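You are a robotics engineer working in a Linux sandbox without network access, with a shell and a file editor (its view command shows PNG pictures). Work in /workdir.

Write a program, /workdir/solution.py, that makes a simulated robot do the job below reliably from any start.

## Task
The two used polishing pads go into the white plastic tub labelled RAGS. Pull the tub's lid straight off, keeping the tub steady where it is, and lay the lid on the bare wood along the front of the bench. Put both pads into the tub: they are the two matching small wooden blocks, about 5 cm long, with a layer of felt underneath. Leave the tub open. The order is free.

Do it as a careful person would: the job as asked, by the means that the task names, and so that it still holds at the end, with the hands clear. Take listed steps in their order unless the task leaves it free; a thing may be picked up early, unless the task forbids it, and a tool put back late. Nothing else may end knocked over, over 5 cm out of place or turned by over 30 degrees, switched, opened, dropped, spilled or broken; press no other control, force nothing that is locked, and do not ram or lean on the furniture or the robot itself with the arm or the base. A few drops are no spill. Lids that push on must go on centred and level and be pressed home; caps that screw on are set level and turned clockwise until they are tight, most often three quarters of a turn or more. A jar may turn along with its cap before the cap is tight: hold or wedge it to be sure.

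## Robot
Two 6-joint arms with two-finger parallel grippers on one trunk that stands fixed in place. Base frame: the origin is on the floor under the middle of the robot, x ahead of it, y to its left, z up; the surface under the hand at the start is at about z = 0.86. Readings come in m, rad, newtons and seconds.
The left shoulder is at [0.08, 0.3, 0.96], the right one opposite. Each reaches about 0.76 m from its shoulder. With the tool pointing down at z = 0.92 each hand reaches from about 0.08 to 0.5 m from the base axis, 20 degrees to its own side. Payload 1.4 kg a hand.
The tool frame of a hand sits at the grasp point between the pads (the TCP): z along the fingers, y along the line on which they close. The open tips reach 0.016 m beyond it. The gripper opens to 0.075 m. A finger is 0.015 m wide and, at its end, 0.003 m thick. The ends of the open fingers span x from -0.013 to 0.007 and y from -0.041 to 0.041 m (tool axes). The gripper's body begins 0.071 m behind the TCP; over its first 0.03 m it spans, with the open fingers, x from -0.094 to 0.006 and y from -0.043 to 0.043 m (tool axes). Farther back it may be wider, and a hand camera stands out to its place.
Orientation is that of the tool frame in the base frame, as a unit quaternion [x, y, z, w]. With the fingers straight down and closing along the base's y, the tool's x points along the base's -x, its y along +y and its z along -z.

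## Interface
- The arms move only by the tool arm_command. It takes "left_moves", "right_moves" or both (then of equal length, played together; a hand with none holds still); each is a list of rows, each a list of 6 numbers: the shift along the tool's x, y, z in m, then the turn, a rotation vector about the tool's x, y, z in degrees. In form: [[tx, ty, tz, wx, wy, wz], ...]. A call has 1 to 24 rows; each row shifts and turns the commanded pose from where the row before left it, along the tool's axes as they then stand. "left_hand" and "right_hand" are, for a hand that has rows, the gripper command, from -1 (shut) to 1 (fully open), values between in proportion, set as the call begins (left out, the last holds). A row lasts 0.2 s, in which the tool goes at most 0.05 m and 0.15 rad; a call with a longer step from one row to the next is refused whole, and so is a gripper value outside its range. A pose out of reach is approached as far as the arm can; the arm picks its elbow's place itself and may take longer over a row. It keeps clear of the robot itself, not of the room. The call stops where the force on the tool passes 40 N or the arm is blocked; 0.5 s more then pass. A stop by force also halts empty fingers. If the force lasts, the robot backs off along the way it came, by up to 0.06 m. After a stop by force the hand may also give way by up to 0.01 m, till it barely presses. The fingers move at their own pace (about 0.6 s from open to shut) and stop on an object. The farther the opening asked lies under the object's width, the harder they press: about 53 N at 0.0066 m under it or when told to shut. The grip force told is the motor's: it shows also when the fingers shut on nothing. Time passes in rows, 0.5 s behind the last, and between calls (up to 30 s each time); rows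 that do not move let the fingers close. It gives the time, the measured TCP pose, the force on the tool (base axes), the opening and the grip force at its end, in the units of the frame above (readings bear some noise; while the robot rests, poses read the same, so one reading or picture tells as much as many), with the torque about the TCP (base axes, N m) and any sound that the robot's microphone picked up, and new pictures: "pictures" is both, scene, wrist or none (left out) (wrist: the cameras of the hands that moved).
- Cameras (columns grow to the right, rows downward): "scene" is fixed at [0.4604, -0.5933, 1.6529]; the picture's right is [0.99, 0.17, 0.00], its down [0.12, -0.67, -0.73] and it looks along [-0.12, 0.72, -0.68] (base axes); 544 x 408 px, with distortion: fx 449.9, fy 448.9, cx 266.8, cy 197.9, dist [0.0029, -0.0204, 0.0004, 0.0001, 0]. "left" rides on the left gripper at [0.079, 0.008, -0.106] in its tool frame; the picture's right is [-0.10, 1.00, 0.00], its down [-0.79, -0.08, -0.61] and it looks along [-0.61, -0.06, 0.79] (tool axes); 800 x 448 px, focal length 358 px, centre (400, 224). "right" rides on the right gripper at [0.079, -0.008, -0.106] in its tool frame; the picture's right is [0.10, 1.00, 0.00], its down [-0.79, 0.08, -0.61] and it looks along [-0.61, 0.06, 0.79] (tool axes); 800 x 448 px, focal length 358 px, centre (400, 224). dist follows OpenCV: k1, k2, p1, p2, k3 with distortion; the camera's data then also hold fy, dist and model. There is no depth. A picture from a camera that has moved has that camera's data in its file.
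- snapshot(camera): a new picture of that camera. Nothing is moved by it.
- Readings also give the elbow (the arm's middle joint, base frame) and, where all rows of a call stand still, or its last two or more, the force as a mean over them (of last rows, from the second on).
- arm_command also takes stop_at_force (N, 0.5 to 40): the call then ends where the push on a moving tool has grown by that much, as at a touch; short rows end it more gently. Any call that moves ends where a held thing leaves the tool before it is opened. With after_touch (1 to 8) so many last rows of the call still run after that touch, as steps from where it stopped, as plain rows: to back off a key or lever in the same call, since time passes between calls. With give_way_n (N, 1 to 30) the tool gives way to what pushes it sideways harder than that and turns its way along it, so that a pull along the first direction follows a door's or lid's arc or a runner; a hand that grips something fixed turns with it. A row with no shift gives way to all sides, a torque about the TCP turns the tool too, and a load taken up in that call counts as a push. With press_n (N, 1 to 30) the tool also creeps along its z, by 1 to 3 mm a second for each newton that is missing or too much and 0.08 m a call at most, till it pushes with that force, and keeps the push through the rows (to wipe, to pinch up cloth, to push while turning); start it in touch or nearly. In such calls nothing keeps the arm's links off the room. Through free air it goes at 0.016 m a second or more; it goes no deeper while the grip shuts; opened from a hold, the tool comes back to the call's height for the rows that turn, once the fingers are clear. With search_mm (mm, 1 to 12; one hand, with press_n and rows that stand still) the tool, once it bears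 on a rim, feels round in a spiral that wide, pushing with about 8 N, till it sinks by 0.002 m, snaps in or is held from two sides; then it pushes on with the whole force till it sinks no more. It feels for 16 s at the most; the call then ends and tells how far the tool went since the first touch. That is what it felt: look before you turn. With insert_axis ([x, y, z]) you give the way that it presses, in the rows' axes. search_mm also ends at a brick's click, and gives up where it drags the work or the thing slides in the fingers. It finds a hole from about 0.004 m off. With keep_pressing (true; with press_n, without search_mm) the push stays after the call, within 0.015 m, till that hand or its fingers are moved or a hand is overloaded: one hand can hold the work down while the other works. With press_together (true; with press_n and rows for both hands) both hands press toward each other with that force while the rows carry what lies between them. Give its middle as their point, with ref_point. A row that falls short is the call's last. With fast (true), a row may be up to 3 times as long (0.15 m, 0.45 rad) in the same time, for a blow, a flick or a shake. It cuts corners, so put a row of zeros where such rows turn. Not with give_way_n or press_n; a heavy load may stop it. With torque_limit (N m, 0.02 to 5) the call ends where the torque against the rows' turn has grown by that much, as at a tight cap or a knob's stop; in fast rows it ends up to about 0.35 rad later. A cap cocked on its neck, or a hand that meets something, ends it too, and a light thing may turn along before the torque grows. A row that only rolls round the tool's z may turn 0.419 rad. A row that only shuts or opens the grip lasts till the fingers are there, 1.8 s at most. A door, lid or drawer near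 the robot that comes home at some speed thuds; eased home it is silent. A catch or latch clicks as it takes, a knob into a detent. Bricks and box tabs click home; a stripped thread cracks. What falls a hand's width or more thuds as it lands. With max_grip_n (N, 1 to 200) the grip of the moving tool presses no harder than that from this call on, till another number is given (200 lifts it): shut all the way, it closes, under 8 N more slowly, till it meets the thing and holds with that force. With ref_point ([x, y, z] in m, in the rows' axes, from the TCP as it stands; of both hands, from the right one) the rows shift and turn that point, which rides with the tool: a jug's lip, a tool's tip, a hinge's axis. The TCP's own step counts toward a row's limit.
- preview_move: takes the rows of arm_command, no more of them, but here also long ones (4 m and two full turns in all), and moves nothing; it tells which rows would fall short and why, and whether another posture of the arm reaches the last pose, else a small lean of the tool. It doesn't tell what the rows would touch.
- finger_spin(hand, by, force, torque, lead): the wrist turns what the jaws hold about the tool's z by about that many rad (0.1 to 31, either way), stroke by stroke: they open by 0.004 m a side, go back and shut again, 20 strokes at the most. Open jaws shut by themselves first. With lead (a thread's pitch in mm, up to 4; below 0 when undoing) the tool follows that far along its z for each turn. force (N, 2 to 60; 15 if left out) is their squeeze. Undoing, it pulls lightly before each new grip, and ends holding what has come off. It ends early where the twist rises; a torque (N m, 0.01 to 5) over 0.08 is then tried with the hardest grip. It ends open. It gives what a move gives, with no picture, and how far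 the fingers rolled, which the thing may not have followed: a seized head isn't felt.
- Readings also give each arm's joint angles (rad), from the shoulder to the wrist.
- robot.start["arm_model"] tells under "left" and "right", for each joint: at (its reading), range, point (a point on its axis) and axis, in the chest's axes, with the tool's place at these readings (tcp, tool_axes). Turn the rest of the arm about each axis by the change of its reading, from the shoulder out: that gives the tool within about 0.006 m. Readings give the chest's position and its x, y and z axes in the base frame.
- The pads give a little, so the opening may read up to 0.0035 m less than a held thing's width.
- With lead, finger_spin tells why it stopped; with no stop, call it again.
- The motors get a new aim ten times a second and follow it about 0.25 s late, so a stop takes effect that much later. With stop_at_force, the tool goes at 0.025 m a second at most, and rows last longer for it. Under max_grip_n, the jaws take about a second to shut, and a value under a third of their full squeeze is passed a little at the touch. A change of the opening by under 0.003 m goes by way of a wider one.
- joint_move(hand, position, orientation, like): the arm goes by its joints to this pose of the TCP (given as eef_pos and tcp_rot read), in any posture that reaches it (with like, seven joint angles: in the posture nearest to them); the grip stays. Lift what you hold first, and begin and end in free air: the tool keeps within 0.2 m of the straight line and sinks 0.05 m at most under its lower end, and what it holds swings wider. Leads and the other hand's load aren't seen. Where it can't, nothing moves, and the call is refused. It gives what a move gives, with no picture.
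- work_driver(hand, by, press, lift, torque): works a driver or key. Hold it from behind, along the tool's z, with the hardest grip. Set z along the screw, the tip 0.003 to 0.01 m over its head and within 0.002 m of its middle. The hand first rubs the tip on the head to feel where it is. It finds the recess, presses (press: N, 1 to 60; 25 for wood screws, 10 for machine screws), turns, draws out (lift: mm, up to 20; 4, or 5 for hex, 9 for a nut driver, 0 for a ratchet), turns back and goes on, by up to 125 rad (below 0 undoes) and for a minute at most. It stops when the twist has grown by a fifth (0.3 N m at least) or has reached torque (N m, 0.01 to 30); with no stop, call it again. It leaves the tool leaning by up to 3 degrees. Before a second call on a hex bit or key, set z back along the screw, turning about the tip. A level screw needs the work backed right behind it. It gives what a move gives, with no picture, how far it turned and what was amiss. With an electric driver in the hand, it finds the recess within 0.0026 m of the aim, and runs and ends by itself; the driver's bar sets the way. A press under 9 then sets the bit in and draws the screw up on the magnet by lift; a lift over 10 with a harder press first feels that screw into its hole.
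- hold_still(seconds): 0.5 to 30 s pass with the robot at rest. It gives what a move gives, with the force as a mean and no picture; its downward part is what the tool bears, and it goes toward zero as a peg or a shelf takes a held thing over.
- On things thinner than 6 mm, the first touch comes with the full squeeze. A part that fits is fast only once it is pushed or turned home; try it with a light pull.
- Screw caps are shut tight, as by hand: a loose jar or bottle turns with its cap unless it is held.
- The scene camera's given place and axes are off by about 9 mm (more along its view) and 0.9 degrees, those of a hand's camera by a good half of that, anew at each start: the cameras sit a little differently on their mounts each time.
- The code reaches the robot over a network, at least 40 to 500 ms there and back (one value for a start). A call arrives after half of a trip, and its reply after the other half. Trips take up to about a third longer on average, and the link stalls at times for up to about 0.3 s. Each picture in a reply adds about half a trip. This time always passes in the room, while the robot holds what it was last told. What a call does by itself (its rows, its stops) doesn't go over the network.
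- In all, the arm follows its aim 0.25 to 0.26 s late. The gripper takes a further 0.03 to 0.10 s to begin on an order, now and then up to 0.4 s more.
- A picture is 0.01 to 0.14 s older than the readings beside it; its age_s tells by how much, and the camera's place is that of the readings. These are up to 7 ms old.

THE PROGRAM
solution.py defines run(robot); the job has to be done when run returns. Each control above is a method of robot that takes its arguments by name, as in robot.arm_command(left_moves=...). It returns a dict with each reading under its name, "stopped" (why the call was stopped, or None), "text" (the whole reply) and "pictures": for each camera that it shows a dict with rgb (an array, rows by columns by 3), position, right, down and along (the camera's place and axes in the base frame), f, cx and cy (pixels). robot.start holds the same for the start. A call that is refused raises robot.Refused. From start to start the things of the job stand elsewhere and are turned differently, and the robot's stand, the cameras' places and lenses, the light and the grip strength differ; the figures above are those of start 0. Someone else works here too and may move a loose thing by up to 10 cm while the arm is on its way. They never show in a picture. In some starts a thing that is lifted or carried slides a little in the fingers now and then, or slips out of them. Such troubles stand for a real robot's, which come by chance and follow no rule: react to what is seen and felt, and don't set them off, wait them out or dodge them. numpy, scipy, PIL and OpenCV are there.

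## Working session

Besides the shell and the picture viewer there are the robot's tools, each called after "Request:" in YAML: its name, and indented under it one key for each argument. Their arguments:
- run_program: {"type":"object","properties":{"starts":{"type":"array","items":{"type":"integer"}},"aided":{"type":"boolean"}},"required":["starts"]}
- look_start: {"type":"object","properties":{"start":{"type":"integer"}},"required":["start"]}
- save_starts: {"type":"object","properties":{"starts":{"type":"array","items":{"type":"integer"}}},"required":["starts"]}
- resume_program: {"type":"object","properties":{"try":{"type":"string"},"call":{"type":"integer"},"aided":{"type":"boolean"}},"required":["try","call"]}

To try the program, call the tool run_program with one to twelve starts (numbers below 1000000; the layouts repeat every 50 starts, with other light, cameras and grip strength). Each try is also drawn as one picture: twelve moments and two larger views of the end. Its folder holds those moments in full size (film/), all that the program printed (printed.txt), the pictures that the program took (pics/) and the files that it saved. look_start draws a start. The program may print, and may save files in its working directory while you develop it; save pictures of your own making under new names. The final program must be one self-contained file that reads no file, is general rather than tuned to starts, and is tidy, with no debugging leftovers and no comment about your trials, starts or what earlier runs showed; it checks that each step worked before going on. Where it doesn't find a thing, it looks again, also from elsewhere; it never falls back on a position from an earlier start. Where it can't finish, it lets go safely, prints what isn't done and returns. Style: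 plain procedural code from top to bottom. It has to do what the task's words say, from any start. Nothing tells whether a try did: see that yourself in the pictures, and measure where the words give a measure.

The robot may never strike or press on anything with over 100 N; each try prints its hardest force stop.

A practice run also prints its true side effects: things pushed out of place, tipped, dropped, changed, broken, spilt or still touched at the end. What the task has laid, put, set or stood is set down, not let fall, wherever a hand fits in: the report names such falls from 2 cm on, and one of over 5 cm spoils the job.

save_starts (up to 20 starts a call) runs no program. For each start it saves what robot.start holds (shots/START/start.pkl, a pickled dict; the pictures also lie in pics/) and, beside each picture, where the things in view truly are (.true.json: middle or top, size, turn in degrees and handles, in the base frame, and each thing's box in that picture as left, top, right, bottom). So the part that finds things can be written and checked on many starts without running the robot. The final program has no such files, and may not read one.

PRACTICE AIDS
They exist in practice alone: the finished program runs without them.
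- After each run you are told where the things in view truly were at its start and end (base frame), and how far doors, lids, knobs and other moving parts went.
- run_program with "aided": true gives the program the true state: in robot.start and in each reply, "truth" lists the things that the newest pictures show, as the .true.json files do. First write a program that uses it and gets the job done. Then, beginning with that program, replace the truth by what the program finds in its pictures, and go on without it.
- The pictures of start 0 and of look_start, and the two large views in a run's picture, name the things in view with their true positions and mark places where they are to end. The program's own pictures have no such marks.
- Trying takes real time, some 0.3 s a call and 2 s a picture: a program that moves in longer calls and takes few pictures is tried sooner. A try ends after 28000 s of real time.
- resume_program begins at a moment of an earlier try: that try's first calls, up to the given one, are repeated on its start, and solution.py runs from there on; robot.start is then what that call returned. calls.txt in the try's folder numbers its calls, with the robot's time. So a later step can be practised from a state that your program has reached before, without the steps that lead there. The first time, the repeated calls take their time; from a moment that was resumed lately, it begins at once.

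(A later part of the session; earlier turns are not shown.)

```bash
cd /workdir; cat src/d_plans.py src/e_looks.py
```

```text
# ---------------------------------------------------------------- planning

BRACE_HEIGHT = RIM - 0.013
BRACE_OPENING = 0.008
BRACE_FORCES = (7, 10, 13, 16)
STAND_OFF = 0.09
DEEP_BITE = 0.02
FORK_OPENING = 0.026


def shortfall(value, wanted):
    return np.maximum(1 - value / wanted, 0) ** 2


def wall(s, face):
    """Inward normal of one of the tub's four walls and its distance from the tub's middle."""
    return heading(s.tub[2] + face * np.pi / 2), TUB_HALF[face % 2]


def against_wall(s, face, R, shift, height):
    """TCP positions at which the fingertips' leading corner touches a wall, shift to the left of its middle."""
    inward, half = wall(s, face)
    corners = (finger_points(BRACE_OPENING)[:4] - TIP) @ np.swapaxes(R, -1, -2)
    lead = (corners @ inward).max(-1, keepdims=True)
    weights = np.exp((corners @ inward - lead) / 0.001)
    left = np.cross(UP, inward)
    aside = (corners @ left * weights).sum(-1, keepdims=True) / weights.sum(-1, keepdims=True)
    return on_bench(s.tub, height - BENCH) + (shift - aside) * left - (half + lead) * inward - R @ TIP


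def off_wall(s, face, R, shift, distance, height=BRACE_HEIGHT):
    """The tool's pose that far short of touching a wall; from afar it stands aside, for its camera's sake."""
    way = (0.65 * R[..., 2] + 0.35 * wall(s, face)[0]) * [1, 1, 0]
    aside = np.clip(distance - 0.02, 0, 0.04) * R[..., 0]
    return against_wall(s, face, R, shift, height) - distance * way / length(way)[..., None] + aside, R


def best_push(s, hand, face, shift, spreads):
    """The cost and the tool axes of the best way for a hand to press on a wall."""
    inward = wall(s, face)[0]
    if spreads:
        skew, pitch, roll = combinations(np.radians(np.arange(-30, 31, 5)), [-0.1, -0.07], [1, -1])
        cost = (skew / 0.3) ** 2 + 10 * (pitch + 0.1)
    else:
        skew, pitch, roll = combinations(np.radians(np.arange(-78, 79, 6)), [-0.1, 0, 0.1, 0.2, 0.3, 0.4, 0.5], [1, -1])
        cost = (skew / 1.15) ** 4 + 2 * pitch ** 2 + 9 * (skew * roll > 0.6) + 9 * (pitch > np.cos(skew))
    R = attitude(s.tub[2] + face * np.pi / 2 + skew, pitch, roll * np.pi / 2)
    p = against_wall(s, face, R, shift, BRACE_HEIGHT)
    q = arm_angles(hand, p, R)
    q_back = arm_angles(hand, *off_wall(s, face, R, shift, STAND_OFF))
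    torques = joint_torques(hand, q, BRACE_FORCES[2] * inward)
    cost += 4 * shortfall(slack(q), 0.3) + 2 * shortfall(slack(q_back), 0.2)
    cost += 4 * shortfall(slack(q + torques / JOINT_STIFFNESS), 0.2)
    cost += 20 * np.maximum(np.abs(torques / JOINT_TORQUE).max(-1) - 0.7, 0) ** 2
    for angles in (q, q_back):
        centres, radii = arm_spheres(hand, angles, BRACE_OPENING)
        gap = np.minimum(room_gap(s, centres, radii).min(-1), tub_gap(s, centres, radii)[:, FINGER_POINTS:].min(-1))
        cost += 4 * shortfall(gap, 0.025)
    return cost.min(), R[cost.argmin()]


def plan_brace(s, spent):
    """Choose the hand that lifts the lid, its wall, and how both hands meet the tub."""
    plans = []
    for hand in SIDE:
        for face in range(4):
            for share in (-1, -0.5, 0, 0.5, 1):
                shift = share * (TUB_HALF[1 - face % 2] - 0.036)
                cost, R = best_push(s, hand, face, shift, True)
                back_cost, R_back = best_push(s, OTHER[hand], face + 2, -shift, False)
                cost += back_cost + 0.4 * share ** 2 + spent.count((hand, face))
                holds = {hand: (face, R, shift), OTHER[hand]: (face + 2, R_back, -shift)}
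                plans.append(SimpleNamespace(cost=cost, hand=hand, face=face, holds=holds))
    return min(plans, key=lambda plan: plan.cost)


def pad_view_pose(pad, R):
    """Where a hand waits so that its camera has the pad in full view."""
    return on_bench(pad, PAD_SIZE[2] / 2) - R @ [-0.02, 0, 0.095]


def plan_grasp(s, hand, pad):
    """The best way for a hand to take a pad: its cost, the tool's pose and the spheres that cover the pad."""
    quarter, twist, pitch, short = combinations(
        range(4), np.linspace(-0.48, 0.48, 9), np.radians(np.arange(37, 106, 4)), [0, 0.012])
    azimuth = pad[2] + quarter * np.pi / 2 + twist
    R = attitude(azimuth, pitch)
    p = on_bench(pad, 0.011) - R @ TIP + (0.008 * np.cos(pitch) - short)[:, None] * heading(azimuth)
    cost = quarter % 2 * (0.8 + 100 * short) + 60 * short + 12 * twist ** 2 + (pitch - 1.15) ** 2
    others = [other for other in s.pads if length((other - pad)[:2]) > 0.025]
    for position in (p, pad_view_pose(pad, R)):
        q = arm_angles(hand, position, R)
        centres, radii = arm_spheres(hand, q, FULL_OPENING)
        cost += 4 * shortfall(slack(q), 0.2) + 3 * shortfall(tub_gap(s, centres, radii).min(-1), 0.04)
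        cost += 3 * shortfall(room_gap(s, centres, radii)[:, 12:].min(-1), 0.02)
        cost += 2 * shortfall(pads_gap(others, centres, radii).min(-1), 0.015)
    i = cost.argmin()
    ends = on_bench(pad, PAD_SIZE[2] / 2) + np.outer([-0.011, 0.011], heading(pad[2]))
    load = np.column_stack([(ends - p[i]) @ R[i], [0.024, 0.024]])
    return SimpleNamespace(cost=cost[i], hand=hand, p=p[i], R=R[i], load=load, width=PAD_SIZE[1 - quarter[i] % 2])


def tub_view_pose(s, hand, azimuth):
    """A pose short of the tub from which the hand's camera sees the rim and the walls beside a held pad."""
    back, pitch, swing, aside = combinations([0.13, 0.15, 0.17, 0.2], [0.65, 0.8, 0.95], [-0.3, 0, 0.3], [-0.4, 0.4])
    R = attitude(azimuth + swing + aside, pitch)
    p = on_bench(s.tub, TUB_HEIGHT + 0.07) - back[:, None] * heading(azimuth + swing)
    cost = 4 * shortfall(slack(arm_angles(hand, p, R)), 0.2) + 5 * back - 2 * pitch + (swing + aside) ** 2
    return p[cost.argmin()], R[cost.argmin()]


def plan_release(s, hand, load, width):
    """The best way to hold a pad inside the tub, as deep as the hand fits with room to spare."""
    bearing = np.arctan2(s.tub[1] - 0.3 * SIDE[hand], s.tub[0] - 0.06)
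    azimuth, pitch, roll, depth, short = combinations(
        bearing + np.linspace(-0.8, 0.8, 9), np.radians(np.arange(12, 70, 8)), np.linspace(-1.5, 1.5, 7),
        [-0.008, 0.002, 0.015, 0.03, 0.045], [0, 0.012])
    R = attitude(azimuth, pitch, roll)
    p = on_bench(s.tub, TUB_HEIGHT - depth) - R @ load[:, :3].mean(0) - short[:, None] * heading(azimuth)
    above = p + (depth + 0.055)[:, None] * UP
    q = arm_angles(hand, p, R)
    cost = 0.3 * roll ** 2 - 12 * depth + 0.3 * (pitch - 0.9) ** 2
    cost += 3 * shortfall(slack(q), 0.15) + 3 * shortfall(slack(arm_angles(hand, above, R)), 0.12)
    centres, radii = arm_spheres(hand, q, width + 0.008, load)
    cost += 8 * shortfall(tub_gap(s, centres, radii, hollow=True).min(-1), 0.018)
    cost += 3 * shortfall(room_gap(s, centres, radii).min(-1), 0.025)
    i = cost.argmin()
    return SimpleNamespace(cost=cost[i], p=p[i], R=R[i], above=above[i], look=tub_view_pose(s, hand, azimuth[i]))


def lid_spheres(lid, p, R):
    """Spheres, in tool axes, that cover a lid at (x, y, yaw) on the tub when the tool holds it at this pose."""
    grid = np.column_stack(combinations(*np.outer(LID_HALF - 0.008, [-1, -0.5, 0, 0.5, 1]), 0))
    points = place(on_bench(lid, TUB_HEIGHT + LID_THICKNESS / 2), spin(2, lid[2]), grid)
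    return np.column_stack([(points - p) @ R, np.full(len(points), 0.008)])


def lay_poses(spots, level, half, shift):
    """Tool poses for laying the lid at spots (x, y, azimuth): its far edge down, its near edge down, the finger out.

    level is the tool's attitude when the lid is level and points along x; half is its half length that way.
    """
    ahead, left = heading(spots[..., 2]), heading(spots[..., 2] + np.pi / 2)
    far_edge = np.concatenate([spots[..., :2], 0 * spots[..., 2:] + BENCH], -1) + half * ahead + shift * left
    span = 2 * half - DEEP_BITE
    poses = []
    for pitch, back, height in ((0.5, span * np.cos(0.5), span * np.sin(0.5) + 0.006),
                                (0.5, 2 * half - 0.018, 0.014), (0.7, 2 * half + 0.008, 0.013)):
        R = spin(2, spots[..., 2]) @ spin(1, pitch) @ level
        poses.append((far_edge - back * ahead + height * UP - R @ TIP, R))
    return poses


def not_bare(s, points):
    """From 0 to 1: how unlike bare wood the latest views show these points of the bench."""
    doubt = np.full(points.shape[:-1], 0.03)
    for view in s.views:
        pixels = project(view, points)
        strange = sample(view.colour, pixels)[..., WARM] < 0.6 * wood_colour(s, view)[WARM]
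        doubt = np.where(in_sight(view, pixels), strange, doubt)
    return doubt


def plan_lay(s, hand, level, face, shift):
    """The nearest free place on the bare wood at which the hand can lay the lid: (x, y, azimuth)."""
    half = np.roll(LID_HALF, face)
    spots = np.column_stack(combinations(s.strip + np.array([-0.015, 0, 0.015]), np.arange(-0.6, 0.56, 0.02),
                                         np.linspace(-1.6, 1.6, 17)))
    outline = rounded_loop(half, 0.022, 0, (3, 3, 1))[0]
    footprint = place(np.column_stack([spots[:, :2], np.full(len(spots), BENCH)]), spin(2, spots[:, 2]), outline)
    cost = 3 * np.abs(spots[:, 1] - s.tub[1]) + 15 * np.abs(footprint[..., 0] - s.strip).max(1)
    cost += 10 * shortfall(pads_gap(s.pads, footprint, 0).min(1), 0.07)
    cost += 10 * shortfall(tub_gap(s, footprint, 0).min(1), 0.07)
    cost += 10 * not_bare(s, footprint + 0.3 * (footprint - footprint.mean(1, keepdims=True))).mean(1)
    for p, R in lay_poses(spots, level, half[0], shift):
        q = arm_angles(hand, p, R)
        centres, radii = arm_spheres(hand, q, FORK_OPENING)
        cost += 4 * shortfall(slack(q), 0.25) + 5 * shortfall(tub_gap(s, centres, radii).min(-1), 0.06)
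        cost += 5 * shortfall(pads_gap(s.pads, centres, radii).min(-1), 0.04)
        cost += 3 * shortfall(room_gap(s, centres, radii)[:, FINGER_POINTS:].min(-1), 0.015)
    return spots[cost.argmin()]


# ---------------------------------------------------------------- looking


def find_mount(s, hand):
    """The pose of a hand's camera in tool axes, from where it sees its own fingers."""
    view = make_view(s.robot.start["pictures"][hand])
    p, R = tool_pose(s, hand)
    camera = (view.camera[0] - p) @ R, R.T @ view.camera[1]
    points, directions = finger_edges(opening_of(s, hand))
    pixels, normals = edge_pixels(view, points, directions, camera)
    strength = cv2.GaussianBlur(edge_profiles(view, pixels, normals, 50)[1], (9, 1), 2)
    shifts = np.column_stack(combinations(*[np.linspace(-0.015, 0.015, 41)] * 3))
    offsets = shifts @ edge_jacobian(view, points, normals, camera)[:, 3:].T
    columns = np.clip(np.round(2 * (offsets + 50)), 0, strength.shape[1] - 1).astype(int)
    step = np.r_[0, 0, 0, shifts[strength[np.arange(len(points)), columns].mean(1).argmax()]]
    step = fit_camera(view, lambda eye: (points, directions), camera, step, (4, 3, 2, 2), (0.028, 0.02))[1]
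    return nudged(camera, step)


def take_view(s, camera, target=None):
    """A new view from a camera, with the parts of the robot marked that may cover the target."""
    view = make_view(s.robot.snapshot(camera=camera)["pictures"][camera])
    if camera in SIDE:
        p, R = tool_pose(s, camera)
        view.camera = p + R @ s.mount[camera][0], R @ s.mount[camera][1]
    else:
        view.camera = view.camera[0] + s.scene_shift, view.camera[1]
    depth = 2 if target is None else (target - view.camera[0]) @ view.camera[1][:, 2]
    hide_robot(s, view, camera, depth)
    return view


def sight(s, hand, view, edges, guesses, reach=0.02, shifts=0):
    """The best fit of an outline in a hand's view near any guess: its score and the tool's pose in the thing's axes."""
    p, R = true_pose(s, hand)
    eye, axes = s.mount[hand]
    believed = SimpleNamespace(camera=(p + R @ eye, R @ axes))
    maps = edge_maps(view, 3)
    rough = []
    for guess in guesses:
        camera = camera_at(believed, guess)
        rough += [(score, camera, step)
                  for score, step in rough_fits(view, maps, edges, camera, reach, 3, [-0.08, -0.03, 0.03, 0.08], shifts)]
    fits = []
    for _, camera, step in sorted(rough, key=lambda fit: -fit[0])[:12]:
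        score, step = fit_camera(view, edges, camera, step, (7, 5, 4, 3, 2, 2), (0.07, 0.025))
        fits.append((score, nudged(camera, step)))
    score, (t, R) = max(fits, key=lambda fit: fit[0])
    return score, (t - R @ axes.T @ eye, R @ axes.T)


def seen_place(s, hand, relative):
    """The (x, y, yaw) of a thing, from the tool's pose in its axes and the arm's readings."""
    p, R = tool_pose(s, hand)
    M = R @ relative[1].T
    yaw = np.arctan2(M[1, 0] - M[0, 1], M[0, 0] + M[1, 1])
    return np.r_[(p - spin(2, yaw) @ relative[0])[:2], yaw]


def note_error(s, hand, thing, relative):
    """Remember how far a hand truly is from its readings, given its pose in a thing's axes."""
    p, R = tool_pose(s, hand)
    s.error[hand] = on_bench(thing) + spin(2, thing[2]) @ relative[0] - p, spin(2, thing[2]) @ relative[1] @ R.T


def nearby(thing, span):
    offsets = np.linspace(-span, span, 2 * round(span / 0.018) + 1)
    return thing + np.column_stack(combinations(offsets, offsets, 0))


def sight_tub(s, hands, edges, span):
    """Find the tub with the hands' cameras within span of where it is expected; returns how far off it was."""
    relatives = {}
    for hand in hands:
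        view = take_view(s, hand, on_bench(s.tub, TUB_HEIGHT))
        score, relatives[hand] = sight(s, hand, view, edges, nearby(s.tub, span), 0.028)
        if score < TUB_SCORE:
            raise Setback(f"the {hand} camera does not show the tub where it was expected")
    offsets = np.array([seen_place(s, hand, relatives[hand]) for hand in hands]) - s.tub
    offsets[:, 2] = wrap(offsets[:, 2])
    if length(np.ptp(offsets[:, :2], axis=0)) > 0.05 or np.abs(offsets[:, 2]).max() > 0.25:
        raise Setback("the cameras disagree on where the tub stands")
    offset = offsets.mean(0) * [1, 1, 0] * (span > 0.02)
    s.tub = s.tub + offset
    for hand in hands:
        note_error(s, hand, s.tub, relatives[hand])
    return offset


def sight_pad(s, hand, pad):
    """Find a pad with a hand's camera near where it is expected; returns its (x, y, yaw)."""
    view = take_view(s, hand, on_bench(pad))
    around = np.arange(-0.06, 0.06, 0.003)
    pads = find_pads(s, view, bench_grid(pad[0] + around, pad[1] + around))
    if pads:
        forget_error(s, hand)
        nearest = min(pads, key=lambda found: length((found - pad)[:2]))
        score, relative = sight(s, hand, view, pad_edges, [nearest], 0.012, np.linspace(-0.03, 0.03, 7))
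        if score > PAD_SCORE:
            pad = seen_place(s, hand, relative)
            note_error(s, hand, pad, relative)
            return pad
    raise Setback(f"the {hand} camera does not show the pad where it was expected")


def strip_grid(s, step):
    return bench_grid(s.strip + np.arange(-0.14, 0.17, step), np.arange(-0.7, 0.6, step))


def tub_outline(s):
    return open_tub_edges if s.lid_off else shut_tub_edges


def find_tub(s, view):
    """Note where a view shows the bare wood and the tub; tells whether it shows both."""
    strip = find_strip(view)
    if strip is None:
        return False
    s.strip = strip
    fits = search(view, tub_outline(s), strip_grid(s, 0.01), TUB_HEIGHT, 8)
    if not fits or fits[0][0] < TUB_SCORE:
        return False
    s.tub = fits[0][1]
    hide_tub(view, s.tub)
    s.views = [view]
    return True


def overlook(s, hand, aside):
    """A view of the bare wood from a hand's camera, set right by the tub where that shows in it."""
    forget_error(s, hand)
    p = np.array([max(s.strip - 0.22, 0.24), aside, 1.08])
    travel(s, hand, p, attitude(0.5 * np.arctan2(aside - 0.3 * SIDE[hand], 0.3), 1.08), rest=2,
           openings={hand: BRACE_OPENING})
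    view = take_view(s, hand)
    if s.tub is not None:
        score, (p, R) = sight(s, hand, view, tub_outline(s), nearby(s.tub, 0.04), 0.06)
        if score > TUB_SCORE:
            p, R = on_bench(s.tub) + spin(2, s.tub[2]) @ p, spin(2, s.tub[2]) @ R
            view.camera = p + R @ s.mount[hand][0], R @ s.mount[hand][1]
            hide_tub(view, s.tub)
    return view


def overlooks(s):
    """Views of the bare wood from one place after the other, for as long as more are asked for."""
    for hand, aside in (("right", -0.18), ("left", 0.15), ("right", -0.42), ("left", 0.42)):
        if not len(s.load[hand]):
            yield overlook(s, hand, aside)
            park(s, hand)


def look_for_tub(s):
    """Draw the empty hands back and find the tub, with the hands' cameras if the scene camera doesn't show it."""
    for hand in SIDE:
        back_off(s, hand)
    for hand in SIDE:
        if not len(s.load[hand]):
            park(s, hand)
    if not find_tub(s, take_view(s, "scene")) and not any(find_tub(s, view) for view in overlooks(s)):
        raise Setback("the tub is not to be seen")


def look_for_pads(s):
    """Note where the pads lie that aren't in the tub yet."""
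    pads = []
    for view in overlooks(s):
        s.views.append(view)
        places = strip_grid(s, 0.005)
        for pad in find_pads(s, view, places[length(places - view.camera[0]) < 0.6]):
            if all(length((pad - other)[:2]) > 0.04 for other in pads):
                pads.append(pad)
        s.pads = pads
        if len(pads) + s.stowed >= 2:
            break
```

```bash
cd /workdir; cat src/f_job.py dev/z_log.py dev/build.sh
```

```text
# ---------------------------------------------------------------- the lid


def check_hold(s, hand, width, name):
    """Make sure that the fingers still have a thing of about that width between them."""
    if not 0.5 * width < opening_of(s, hand) < width + 0.012:
        s.load[hand] = ()
        raise Setback(f"the {name} is not in the {hand} hand")


def brace_tub(s, plan):
    """Bring the fingertips of both hands against opposite walls, just under the lid's brim."""
    for hand, hold in plan.holds.items():
        travel(s, hand, *off_wall(s, *hold, STAND_OFF), rest=2, openings={hand: BRACE_OPENING})
    offset = sight_tub(s, SIDE, shut_tub_edges, 0.054)
    if length(offset) > 0.045:
        raise Setback("the tub has been moved")
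    s.scene_shift = s.scene_shift + offset
    for view in s.views:
        view.camera = view.camera[0] + offset, view.camera[1]
    s.strip += offset[0]
    s.pads = [pad + offset for pad in s.pads]
    settle(s, {hand: off_wall(s, *hold, 0.06) for hand, hold in plan.holds.items()}, tries=2)
    sight_tub(s, SIDE, shut_tub_edges, 0.018)
    for distance, tries in ((0.012, 3), (0, 1)):
        settle(s, {hand: off_wall(s, *hold, distance) for hand, hold in plan.holds.items()}, tries=tries)


def squeeze(s, plan, rests, force):
    """Press the tub between the hands, and a little down onto the bench; both must stay where they are."""
    inward = wall(s, plan.face)[0]
    press(s, rests, {plan.hand: force * inward, OTHER[plan.hand]: -force * (inward + 0.25 * UP)})
    if max(length(tool_pose(s, hand)[0] - arm_pose(hand, q)[0]) for hand, q in rests.items()) > 0.012:
        raise Setback("the fingers are sliding on the tub's walls")


def loosen_lid(s, plan):
    """Steady the tub between the hands and spread one pair of fingers under the brim till the lid pops."""
    rests = {hand: posture(s, hand) for hand in SIDE}
    try:
        squeeze(s, plan, rests, 4)
        for force in BRACE_FORCES:
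            if s.lid_loose:
                break
            set_grip(s, plan.hand, BRACE_OPENING, rest=1)
            squeeze(s, plan, rests, force)
            s.heard = ""
            for opening in (0.014, 0.019, 0.025):
                if not s.lid_loose:
                    set_grip(s, plan.hand, opening, rest=1)
                    s.lid_loose = "pop" in s.heard
            squeeze(s, plan, rests, 2)
        inward, half = wall(s, plan.face)
        tips = place(*true_pose(s, plan.hand), finger_points(opening_of(s, plan.hand))[:4])
        shift, twist = s.error[plan.hand]
        s.error[plan.hand] = shift - (half + ((tips - on_bench(s.tub)) @ inward).max()) * inward, twist
    finally:
        press(s, rests, {hand: np.zeros(3) for hand in SIDE})
    if not s.lid_loose:
        raise Setback("the lid has not come loose")


def lift_lid(s, plan):
    """Pinch the loose lid's brim and pull it straight up, then take it deeper between the fingers."""
    hand = plan.hand
    face, R, shift = plan.holds[hand]
    inward = wall(s, face)[0]
    R = attitude(np.arctan2(R[1, 2], R[0, 2]), 0, np.sign(R[2, 1]) * np.pi / 2)
    height = RIM + LID_THICKNESS / 2
    shift_hand(s, hand, -0.02 * inward, 0.007, rest=0)
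    glide(s, {hand: as_read(s, hand, *off_wall(s, face, R, shift, 0.02, height))}, openings={hand: FORK_OPENING})
    for distance, tries in ((0.01, 2), (-0.0015, 2)):
        settle(s, {hand: off_wall(s, face, R, shift, distance, height)}, tries=tries, near=0.0015)
    set_grip(s, hand, 0)
    check_hold(s, hand, LID_THICKNESS, "lid")
    p = true_pose(s, hand)[0]
    shift_hand(s, hand, 0.025 * UP)
    check_hold(s, hand, LID_THICKNESS, "lid")
    s.lid_off = True
    shift_hand(s, hand, -0.022 * inward, rest=0)
    settle(s, {hand: (p - 0.022 * inward + 0.001 * UP, R)}, tries=2)
    set_grip(s, hand, FORK_OPENING)
    settle(s, {hand: (p - 0.006 * inward, R)}, tries=2)
    set_grip(s, hand, 0)
    check_hold(s, hand, LID_THICKNESS, "lid")
    s.load[hand] = lid_spheres(s.tub - 0.022 * inward, *true_pose(s, hand))
    s.lid_grip = spin(2, -s.tub[2] - face * np.pi / 2) @ R, face, shift
    shift_hand(s, hand, 0.035 * UP)
    check_hold(s, hand, LID_THICKNESS, "lid")


def lay_lid(s, hand):
    """Carry the lid to the bare wood, set its far edge down, lower its near edge and slip the finger out."""
    park(s, OTHER[hand])
    level, face, shift = s.lid_grip
    spot = plan_lay(s, hand, level, face, shift)
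    far_down, near_down, finger_out = lay_poses(spot, level, LID_HALF[face % 2], shift)
    s.error[hand] = s.error[hand][0] * UP, np.eye(3)
    travel(s, hand, far_down[0] + 0.035 * UP, far_down[1], step=0.025)
    check_hold(s, hand, LID_THICKNESS, "lid")
    settle(s, {hand: (far_down[0] - 0.005 * UP, far_down[1])}, tries=1)
    set_grip(s, hand, FORK_OPENING)
    s.load[hand] = ()
    for p, R in (near_down, finger_out, (finger_out[0] - 0.05 * finger_out[1][:, 2], finger_out[1])):
        glide(s, {hand: as_read(s, hand, p, R)}, 0.008)


def take_off_lid(s):
    plan = plan_brace(s, s.spent)
    brace_tub(s, plan)
    s.spent.append((plan.hand, plan.face))
    loosen_lid(s, plan)
    lift_lid(s, plan)
    lay_lid(s, plan.hand)


# ---------------------------------------------------------------- the pads


def pick_pad(s, pad):
    """Take a pad with the hand that can best bring it to the tub; returns that hand."""
    grasps = [plan_grasp(s, hand, pad) for hand in SIDE]
    grasp = min(grasps, key=lambda g: g.cost + plan_release(s, g.hand, g.load, g.width).cost)
    hand = grasp.hand
    park(s, OTHER[hand])
    s.pads = [other for other in s.pads if other is not pad]
    for _ in range(3):
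        waiting = pad_view_pose(pad, grasp.R), grasp.R
        travel(s, hand, *waiting, rest=2, openings={hand: FULL_OPENING})
        pad = sight_pad(s, hand, pad)
        grasp = plan_grasp(s, hand, pad)
        if length(pad_view_pose(pad, grasp.R) - waiting[0]) < 0.03 and length(turn_vector(grasp.R.T @ waiting[1])) < 0.3:
            break
    settle(s, {hand: (grasp.p - 0.045 * grasp.R[:, 2], grasp.R)}, 0.015, tries=2, near=0.003)
    settle(s, {hand: (grasp.p, grasp.R)}, tries=2, near=0.003)
    set_grip(s, hand, 0)
    check_hold(s, hand, grasp.width, "pad")
    s.load[hand], s.pad_width = grasp.load, grasp.width
    shift_hand(s, hand, 0.04 * UP - 0.02 * grasp.R[:, 2], 0.015)
    check_hold(s, hand, grasp.width, "pad")
    return hand


def stow_pad(s, hand):
    """Lower the held pad into the tub as far as the hand fits, and let go."""
    forget_error(s, hand)
    travel(s, hand, *plan_release(s, hand, s.load[hand], s.pad_width).look, rest=2)
    check_hold(s, hand, s.pad_width, "pad")
    sight_tub(s, [hand], open_tub_edges, 0.036)
    release = plan_release(s, hand, s.load[hand], s.pad_width)
    travel(s, hand, release.above, release.R, step=0.02)
    settle(s, {hand: (release.above, release.R)}, tries=2, near=0.003)
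    check_hold(s, hand, s.pad_width, "pad")
    settle(s, {hand: (release.p, release.R)}, tries=1)
    set_grip(s, hand, s.pad_width + 0.012)
    s.load[hand] = ()
    s.stowed += 1
    glide(s, {hand: as_read(s, hand, release.above, release.R)}, 0.015)


# ---------------------------------------------------------------- the job


def wake(robot):
    """The state of the job as it begins."""
    s = SimpleNamespace(robot=robot, reading=robot.start, heard="", scene_shift=np.zeros(3), strip=0.5, tub=None,
                        views=[], pads=[], spent=[], lid_loose=False, lid_off=False, stowed=0)
    s.aim = {hand: tool_pose(s, hand) for hand in SIDE}
    s.error = {hand: (np.zeros(3), np.eye(3)) for hand in SIDE}
    s.load = {hand: () for hand in SIDE}
    s.mount = {hand: find_mount(s, hand) for hand in SIDE}
    find_tub(s, take_view(s, "scene"))
    return s


def run(robot):
    s = wake(robot)
    glide(s, {hand: (s.aim[hand][0] + 0.025 * UP, s.aim[hand][1]) for hand in SIDE}, rest=0)
    for _ in range(7):
        try:
            look_for_tub(s)
            if s.stowed == 2:
                return
            look_for_pads(s)
            if not s.lid_off:
                take_off_lid(s)
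            elif s.pads:
                stow_pad(s, pick_pad(s, s.pads[0]))
            else:
                return
        except Setback as trouble:
            print(trouble)
            if any(len(load) for load in s.load.values()):
                return


# ======== development add-on
import pickle, time, traceback
from PIL import Image
np.set_printoptions(precision=3, suppress=True, linewidth=200)
D = SimpleNamespace(n=0, calls=0, truth={}, s=None, depth=0, t=0)
def log(*a):
    with open("log.txt", "a") as f: print(f"[{D.calls} t={D.t:.0f}]", *a, file=f)
def _truth(r):
    for t in r.get("truth") or []: D.truth[t["name"]] = t
def T(name):
    t = D.truth.get(name)
    return None if t is None else np.r_[t["centre"][:2], np.radians(t["yaw"])]
def things():
    return " ".join(f"{k[-7:]}:{D.truth[k]['centre']}y{D.truth[k]['yaw']:.0f}t{D.truth[k]['tilt']}" for k in ("white tub", "white tub lid", "felt oil pad", "felt wax pad") if k in D.truth)
class Proxy:
    def __init__(self, robot): self.r = robot; self.start = robot.start; self.Refused = robot.Refused; _truth(robot.start)
    def snapshot(self, camera):
        r = self.r.snapshot(camera=camera); D.calls += 1; _truth(r); D.pic = r["pictures"][camera]; D.snap = {k: v for k, v in r.items() if k != "pictures"}; return r
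    def arm_command(self, **kw):
        r = self.r.arm_command(**kw); D.calls += 1; D.t = r["t"]
        if r["stopped"] or r.get("heard"): log("   !", r["stopped"], r.get("heard"))
        return r
    def __getattr__(self, k): return getattr(self.r, k)
def state(s):
    return {k: v for k, v in vars(s).items() if k not in ("robot", "scene", "reading", "views")} | {"reading": {k: v for k, v in s.reading.items() if k != "pictures"}}
_take_view = take_view
def take_view(s, camera, target=None):
    v = _take_view(s, camera, target); D.n += 1
    pickle.dump(dict(pic=D.pic, camera=camera, target=target, s=state(s), truth=dict(D.truth), snap=D.snap, stage=D.stage), open(f"v{D.n:02d}.pkl", "wb"))
    D.view = v
    return v
_sight = sight
def sight(s, hand, view, edges, guesses, *a, **k):
    t0 = time.process_time(); score, rel = _sight(s, hand, view, edges, guesses, *a, **k)
    here = seen_place(s, hand, rel); M = rel[1] @ tool_pose(s, hand)[1].T
    names = ["felt oil pad", "felt wax pad"] if edges is pad_edges else ["white tub"]
    tr = min([T(n) for n in names if T(n) is not None] or [here], key=lambda t: length((t - here)[:2]))
    log(f"  v{D.n:02d} sight {hand} {edges.__name__} score {score:.2f} at {here} vs truth {((here - tr)[:2] * 1000).round()} {np.degrees(wrap(here[2] - tr[2], np.pi)):.0f}deg dz {(rel[0][2] + BENCH - tool_pose(s, hand)[0][2]) * 1000:.1f} tilt {np.degrees(np.arccos(M[2, 2])):.1f} ({time.process_time() - t0:.1f}s)")
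    im = D.pic["rgb"].copy(); m = view.hidden > 0; im[m] = (im[m] * 0.7 + [0, 0, 50]).astype(np.uint8)
    cam = rel[0] + rel[1] @ s.mount[hand][0], rel[1] @ s.mount[hand][1]
    for u in project(view, edges(cam[0])[0], cam): cv2.circle(im, tuple(int(round(v)) for v in np.clip(u, -999, 9999)), 1, (0, 255, 0), -1)
    Image.fromarray(im).save(f"v{D.n:02d}.png")
    return score, rel
D.stage = ""
def traced(name, look):
    f = globals()[name]
    def g(s, *a, **k):
        log(name, *[x for x in a if isinstance(x, (str, float))]); D.stage = name
        pickle.dump((state(s), a), open(f"s{D.calls}_{name}.pkl", "wb"))
        try:
            return f(s, *a, **k)
        except Setback as e:
            log("  SETBACK in", name, e); raise
        finally:
            if look and AIDED: s.robot.snapshot(camera="scene"); log("  after", name, things(), "w", [round(opening_of(s, h), 4) for h in SIDE])
    globals()[name] = g
for _n, _l in (("look_for_tub", 0), ("look_for_pads", 0), ("brace_tub", 1), ("loosen_lid", 1), ("lift_lid", 1), ("lay_lid", 1), ("pick_pad", 1), ("stow_pad", 1)):
    if _n in globals(): traced(_n, _l)
_plan_brace = plan_brace
def plan_brace(s, spent):
    P = _plan_brace(s, spent)
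    log("  plan", f"{P.cost:.2f}", P.hand, {h: (round(np.degrees(wrap(s.tub[2] + f * np.pi / 2))), "skew", round(np.degrees(np.arcsin(np.cross(wall(s, f)[0], R[:, 2])[2]))), "pitch", float(round(-R[2, 2], 2)), "roll", round(R[2, 1]), "shift", float(round(sh, 3)), "half", float(wall(s, f)[1])) for h, (f, R, sh) in P.holds.items()})
    return P
_press = press
def press(s, rests, forces, *a, **k):
    _press(s, rests, forces, *a, **k)
    log("  press", {h: ((tool_pose(s, h)[0] + tool_pose(s, h)[1] @ TIP - arm_pose(h, rests[h])[0] - arm_pose(h, rests[h])[1] @ TIP) * 1000).round(1) for h in rests}, {h: np.round(s.reading[h + "_wrist_force"]) for h in rests})
_set_grip = set_grip
def set_grip(s, hand, opening, *a, **k):
    _set_grip(s, hand, opening, *a, **k)
    log("  grip", hand, round(opening, 3), "->", opening_of(s, hand), s.reading[hand + "_grip_force"], "true tcp", true_pose(s, hand)[0].round(4))
_plan_lay = plan_lay
def plan_lay(s, *a):
    spot = _plan_lay(s, *a); log("  lay at", spot, "strip", round(s.strip, 3)); return spot
_find_pads = find_pads
def find_pads(s, view, places):
    D.fits = None; pads = _find_pads(s, view, places)
    tr = [T(n) for n in ("felt oil pad", "felt wax pad") if T(n) is not None]
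    def err(p):
        e = min([np.r_[(p - t)[:2] * 1000, np.degrees(wrap(p[2] - t[2], np.pi))].round() for t in tr] or [np.full(3, 999)], key=lambda e: length(e[:2]))
        return e if length(e[:2]) < 45 else f"FALSE{p.round(2)}"
    log(f"  v{D.n:02d} pads {len(pads)}:", *[f"{a:.2f}{err(b)}" for a, b in (D.fits or [])[:4]])
    return pads
_search = search
def search(view, edges, *a, **k):
    D.fits = _search(view, edges, *a, **k)
    if edges is not pad_edges and D.fits: log(f"  v{D.n:02d} search", edges.__name__, [round(float(a), 2) for a, b in D.fits[:3]], D.fits[0][1])
    return D.fits
_run = run
def run(robot):
    global AIDED
    AIDED = "truth" in robot.start
    try:
        _run(Proxy(robot))
    except Exception:
        log(traceback.format_exc()); print("CRASH", traceback.format_exc()[-400:])
    log("end", things())
#!/bin/bash
cd /workdir; cat src/[a-y]_*.py "$@" > solution.py; python3 -c "import ast;ast.parse(open('solution.py').read())"; wc -l solution.py
```

Request:
run_program:
  starts: [1,2,6,10]
  aided: true

```text
start 1: the program ran to its end; ended at 224 s after 111 calls; force stops 0; side effects: none; picture: runs/029_start1/film.png
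truly, at the start (base frame, m): white tub middle [0.504, 0.07, 0.935], turned -154.0 degrees; felt oil pad middle [0.55, -0.181, 0.874], turned -114.0 degrees; felt wax pad middle [0.471, -0.132, 0.874], turned 111.0 degrees; white tub lid middle [0.504, 0.07, 1.014], turned -154.0 degrees; oil dish middle [0.695, 0.23, 0.874], turned -90.0 degrees; sanding block middle [0.715, 0.32, 0.878], turned -2.0 degrees; guitar bridge middle [0.695, -0.165, 0.869], turned -10.0 degrees; pickup selector switch middle [0.75, -0.334, 0.967], turned to -0.0 degrees (shut -22.0, open 22.0); green buffing compound bar middle [0.753, -0.218, 0.871], turned -84.0 degrees; bone nut blank middle [0.735, 0.145, 0.866], turned -82.0 degrees; steel screw dish middle [0.695, -0.065, 0.872], turned -90.0 degrees; practice fingerboard middle [0.745, 0.515, 0.875], turned -90.0 degrees; D tuning key middle [0.799, 0.215, 0.905], turned to -0.0 degrees (shut 0.0, open 360.0); A tuning key middle [0.799, 0.18, 0.914], turned to -0.0 degrees (shut 0.0, open 360.0); low E tuning key middle [0.799, 0.145, 0.922], turned to -0.0 degrees (shut 0.0, open 360.0); old toothbrush middle [0.765, -0.07, 0.871], turned -88.0 degrees
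truly, at the end (base frame, m): white tub middle [0.513, 0.074, 0.935], turned -152.0 degrees; bench front strip top [0.505, -0.6, 0.86], turned -90.0 degrees; felt oil pad middle [0.552, 0.077, 0.89], turned -89.0 degrees; white tub lid middle [0.505, -0.344, 0.863], turned 95.0 degrees
truly, parts that move: pickup selector switch turns from -22 (shut) to 22 (open) degrees: -0 at the start, -0 to -0 on the way, -0 at the end; D tuning key turns from 0 (shut) to 360 (open) degrees: -0 at the start, -0 to -0 on the way, -0 at the end; A tuning key turns from 0 (shut) to 360 (open) degrees: -0 at the start, -0 to -0 on the way, -0 at the end; low E tuning key turns from 0 (shut) to 360 (open) degrees: -0 at the start, -0 to -0 on the way, -0 at the end; bass thumbwheel turns from 0 (shut) to 360 (open) degrees: 0 at the start, 0 to 0 on the way, 0 at the end
the pad is not in the right hand

start 2: the program ran to its end; ended at 172 s after 92 calls; force stops 0; side effects: none; picture: runs/029_start2/film.png
truly, at the start (base frame, m): white tub middle [0.565, 0.066, 0.935], turned 94.0 degrees; bench front strip top [0.505, -0.7, 0.86], turned -90.0 degrees; felt oil pad middle [0.597, -0.25, 0.874], turned -179.0 degrees; felt wax pad middle [0.414, -0.122, 0.874], turned -165.0 degrees; first new fret middle [0.667, 0.415, 0.894], slid to 0.0 (shut 0.0, open 0.002); guitar bridge middle [0.695, -0.265, 0.869], turned -10.0 degrees; white tub lid middle [0.565, 0.066, 1.014], turned 94.0 degrees; second new fret middle [0.701, 0.415, 0.894], slid to 0.0 (shut 0.0, open 0.002); sanding block middle [0.715, 0.22, 0.878], turned -2.0 degrees; steel screw dish middle [0.695, -0.165, 0.872], turned -90.0 degrees; oil dish middle [0.695, 0.13, 0.874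], turned -90.0 degrees; third new fret middle [0.733, 0.415, 0.894], slid to 0.0 (shut 0.0, open 0.002); green buffing compound bar middle [0.753, -0.318, 0.871], turned -84.0 degrees; practice fingerboard middle [0.745, 0.415, 0.875], turned -90.0 degrees; old toothbrush middle [0.765, -0.17, 0.871], turned -88.0 degrees; fret hammer middle [0.775, 0.325, 0.87], turned 0.0 degrees
truly, at the end (base frame, m): white tub middle [0.569, 0.069, 0.935], turned 93.0 degrees; bench front strip top [0.505, -0.7, 0.86], turned -90.0 degrees; felt oil pad middle [0.569, 0.046, 0.878], turned -110.0 degrees; felt wax pad middle [0.476, -0.198, 0.874], turned -164.0 degrees; oil dish middle [0.695, 0.13, 0.874], turned -90.0 degrees; bone nut blank middle [0.735, 0.045, 0.866], turned -82.0 degrees; low E tuning key middle [0.799, 0.045, 0.922], turned to -0.0 degrees (shut 0.0, open 360.0); A tuning key middle [0.799, 0.08, 0.914], turned to -0.0 degrees (shut 0.0, open 360.0); sanding block middle [0.715, 0.22, 0.878], turned -2.0 degrees; D tuning key middle [0.799, 0.115, 0.905], turned to -0.0 degrees (shut 0.0, open 360.0); white tub lid middle [0.513, 0.294, 0.863], turned 48.0 degrees; steel screw dish middle [0.695, -0.165, 0.872], turned -90.0 degrees; old toothbrush middle [0.765, -0.17, 0.871], turned -88.0 degrees; cork neck rest middle [0.849, -0.075, 0.905], turned -90.0 degrees; high E tuning key middle [0.899, 0.045, 0.922], turned to 0.0 degrees (shut 0.0, open 360.0); B tuning key middle [0.899, 0.08, 0.914], turned to 0.0 degrees (shut 0.0, open 360.0)
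truly, parts that move: first new fret slides from 0 (shut) to 2 (open) mm: 0 at the start, 0 to 0 on the way, 0 at the end; second new fret slides from 0 (shut) to 2 (open) mm: 0 at the start, 0 to 0 on the way, 0 at the end; third new fret slides from 0 (shut) to 2 (open) mm: 0 at the start, 0 to 0 on the way, 0 at the end; low E tuning key turns from 0 (shut) to 360 (open) degrees: -0 at the start, -0 to -0 on the way, -0 at the end; A tuning key turns from 0 (shut) to 360 (open) degrees: -0 at the start, -0 to -0 on the way, -0 at the end; D tuning key turns from 0 (shut) to 360 (open) degrees: -0 at the start, -0 to -0 on the way, -0 at the end; high E tuning key turns from 0 (shut) to 360 (open) degrees: 0 at the start, 0 to 0 on the way, 0 at the end; B tuning key turns from 0 (shut) to 360 (open) degrees: 0 at the start, 0 to 0 on the way, 0 at the end
the pad is not in the right hand
a pose was out of reach

start 6: the program ran to its end; ended at 465 s after 267 calls; force stops 0; side effects: rag tub is still touched; rag tub/cap is still touched; picture: runs/029_start6/film.png
truly, at the start (base frame, m): white tub middle [0.546, -0.062, 0.935], turned 10.0 degrees; felt oil pad middle [0.52, -0.186, 0.874], turned -160.0 degrees; felt wax pad middle [0.413, -0.148, 0.874], turned 69.0 degrees; white tub lid middle [0.546, -0.062, 1.014], turned 10.0 degrees; second new fret middle [0.701, 0.415, 0.894], slid to 0.0 (shut 0.0, open 0.002); sanding block middle [0.715, 0.22, 0.878], turned -2.0 degrees; steel screw dish middle [0.695, -0.165, 0.872], turned -90.0 degrees; oil dish middle [0.695, 0.13, 0.874], turned -90.0 degrees; practice fingerboard middle [0.745, 0.415, 0.875], turned -90.0 degrees; fret hammer middle [0.775, 0.325, 0.87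], turned 0.0 degrees; bone nut blank middle [0.735, 0.045, 0.866], turned -82.0 degrees; D tuning key middle [0.799, 0.115, 0.905], turned to -0.0 degrees (shut 0.0, open 360.0)
truly, at the end (base frame, m): white tub middle [0.559, -0.07, 0.935], turned 17.0 degrees; felt oil pad middle [0.52, -0.186, 0.874], turned -160.0 degrees; felt wax pad middle [0.413, -0.148, 0.874], turned 69.0 degrees; white tub lid middle [0.559, -0.072, 1.014], turned 16.0 degrees; pickup screw middle [0.688, -0.165, 0.869], turned -77.0 degrees; steel screw dish middle [0.695, -0.165, 0.872], turned -90.0 degrees; pickup screw middle [0.699, -0.168, 0.869], turned -109.0 degrees; old toothbrush middle [0.765, -0.17, 0.871], turned -88.0 degrees; bone nut blank middle [0.735, 0.045, 0.866], turned -82.0 degrees; oil dish middle [0.695, 0.13, 0.874], turned -90.0 degrees; low E tuning key middle [0.799, 0.045, 0.922], turned to -0.0 degrees (shut 0.0, open 360.0); A tuning key middle [0.799, 0.08, 0.914], turned to -0.0 degrees (shut 0.0, open 360.0); cork neck rest middle [0.849, -0.075, 0.905], turned -90.0 degrees; D tuning key middle [0.799, 0.115, 0.905], turned to -0.0 degrees (shut 0.0, open 360.0); sanding block middle [0.715, 0.22, 0.878], turned -2.0 degrees; high E tuning key middle [0.899, 0.045, 0.922], turned to 0.0 degrees (shut 0.0, open 360.0)
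truly, parts that move: second new fret slides from 0 (shut) to 2 (open) mm: 0 at the start, 0 to 0 on the way, 0 at the end; D tuning key turns from 0 (shut) to 360 (open) degrees: -0 at the start, -0 to -0 on the way, -0 at the end; low E tuning key turns from 0 (shut) to 360 (open) degrees: -0 at the start, -0 to -0 on the way, -0 at the end; A tuning key turns from 0 (shut) to 360 (open) degrees: -0 at the start, -0 to -0 on the way, -0 at the end; first new fret slides from 0 (shut) to 2 (open) mm: 0 at the start, 0 to 0 on the way, 0 at the end; pickup selector switch turns from -22 (shut) to 22 (open) degrees: -0 at the start, -0 to -0 on the way, -0 at the end; high E tuning key turns from 0 (shut) to 360 (open) degrees: 0 at the start, 0 to 0 on the way, 0 at the end
the lid has not come loose
the fingers are sliding on the tub's walls
the fingers are sliding on the tub's walls
the left camera does not show the tub where it was expected
the lid has not come loose
the fingers are sliding on the tub's walls
the fingers are sliding on the tub's walls

start 10: the program ran to its end; ended at 193 s after 114 calls; force stops 0; side effects: oil pad is still touched; picture: runs/029_start10/film.png
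truly, at the start (base frame, m): white tub middle [0.527, 0.224, 0.935], turned 104.0 degrees; felt oil pad middle [0.604, -0.078, 0.874], turned -100.0 degrees; felt wax pad middle [0.524, -0.118, 0.874], turned -126.0 degrees; white tub lid middle [0.527, 0.224, 1.014], turned 104.0 degrees; guitar bridge middle [0.695, -0.115, 0.869], turned -10.0 degrees; pickup selector switch middle [0.75, -0.284, 0.967], turned to -0.0 degrees (shut -22.0, open 22.0); green buffing compound bar middle [0.753, -0.168, 0.871], turned -84.0 degrees; oil dish middle [0.695, 0.28, 0.874], turned -90.0 degrees; sanding block middle [0.715, 0.37, 0.878], turned -2.0 degrees; steel screw dish middle [0.695, -0.015, 0.872], turned -90.0 degrees; bone nut blank middle [0.735, 0.195, 0.866], turned -82.0 degrees
truly, at the end (base frame, m): white tub middle [0.532, 0.229, 0.935], turned 103.0 degrees; felt oil pad middle [0.419, 0.071, 1.053], turned -61.0 degrees; felt wax pad middle [0.517, 0.25, 0.878], turned -112.0 degrees; white tub lid middle [0.522, 0.045, 0.863], turned 13.0 degrees; pickup screw middle [0.688, -0.015, 0.869], turned -77.0 degrees; steel screw dish middle [0.695, -0.015, 0.872], turned -90.0 degrees; pickup screw middle [0.699, -0.018, 0.869], turned -109.0 degrees; guitar bridge middle [0.695, -0.115, 0.869], turned -10.0 degrees; bone nut blank middle [0.735, 0.195, 0.866], turned -82.0 degrees; oil dish middle [0.695, 0.28, 0.874], turned -90.0 degrees; old toothbrush middle [0.765, -0.02, 0.871], turned -88.0 degrees; low E tuning key middle [0.799, 0.195, 0.922], turned to -0.0 degrees (shut 0.0, open 360.0); A tuning key middle [0.799, 0.23, 0.914], turned to -0.0 degrees (shut 0.0, open 360.0)
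truly, parts that move: pickup selector switch turns from -22 (shut) to 22 (open) degrees: -0 at the start, -0 to -0 on the way, -0 at the end; low E tuning key turns from 0 (shut) to 360 (open) degrees: -0 at the start, -0 to -0 on the way, -0 at the end; A tuning key turns from 0 (shut) to 360 (open) degrees: -0 at the start, -0 to -0 on the way, -0 at the end; D tuning key turns from 0 (shut) to 360 (open) degrees: -0 at the start, -0 to -0 on the way, -0 at the end; high E tuning key turns from 0 (shut) to 360 (open) degrees: 0 at the start, 0 to 0 on the way, 0 at the end; B tuning key turns from 0 (shut) to 360 (open) degrees: 0 at the start, 0 to 0 on the way, 0 at the end
the pad is not in the left hand
the right camera does not show the tub where it was expected
```

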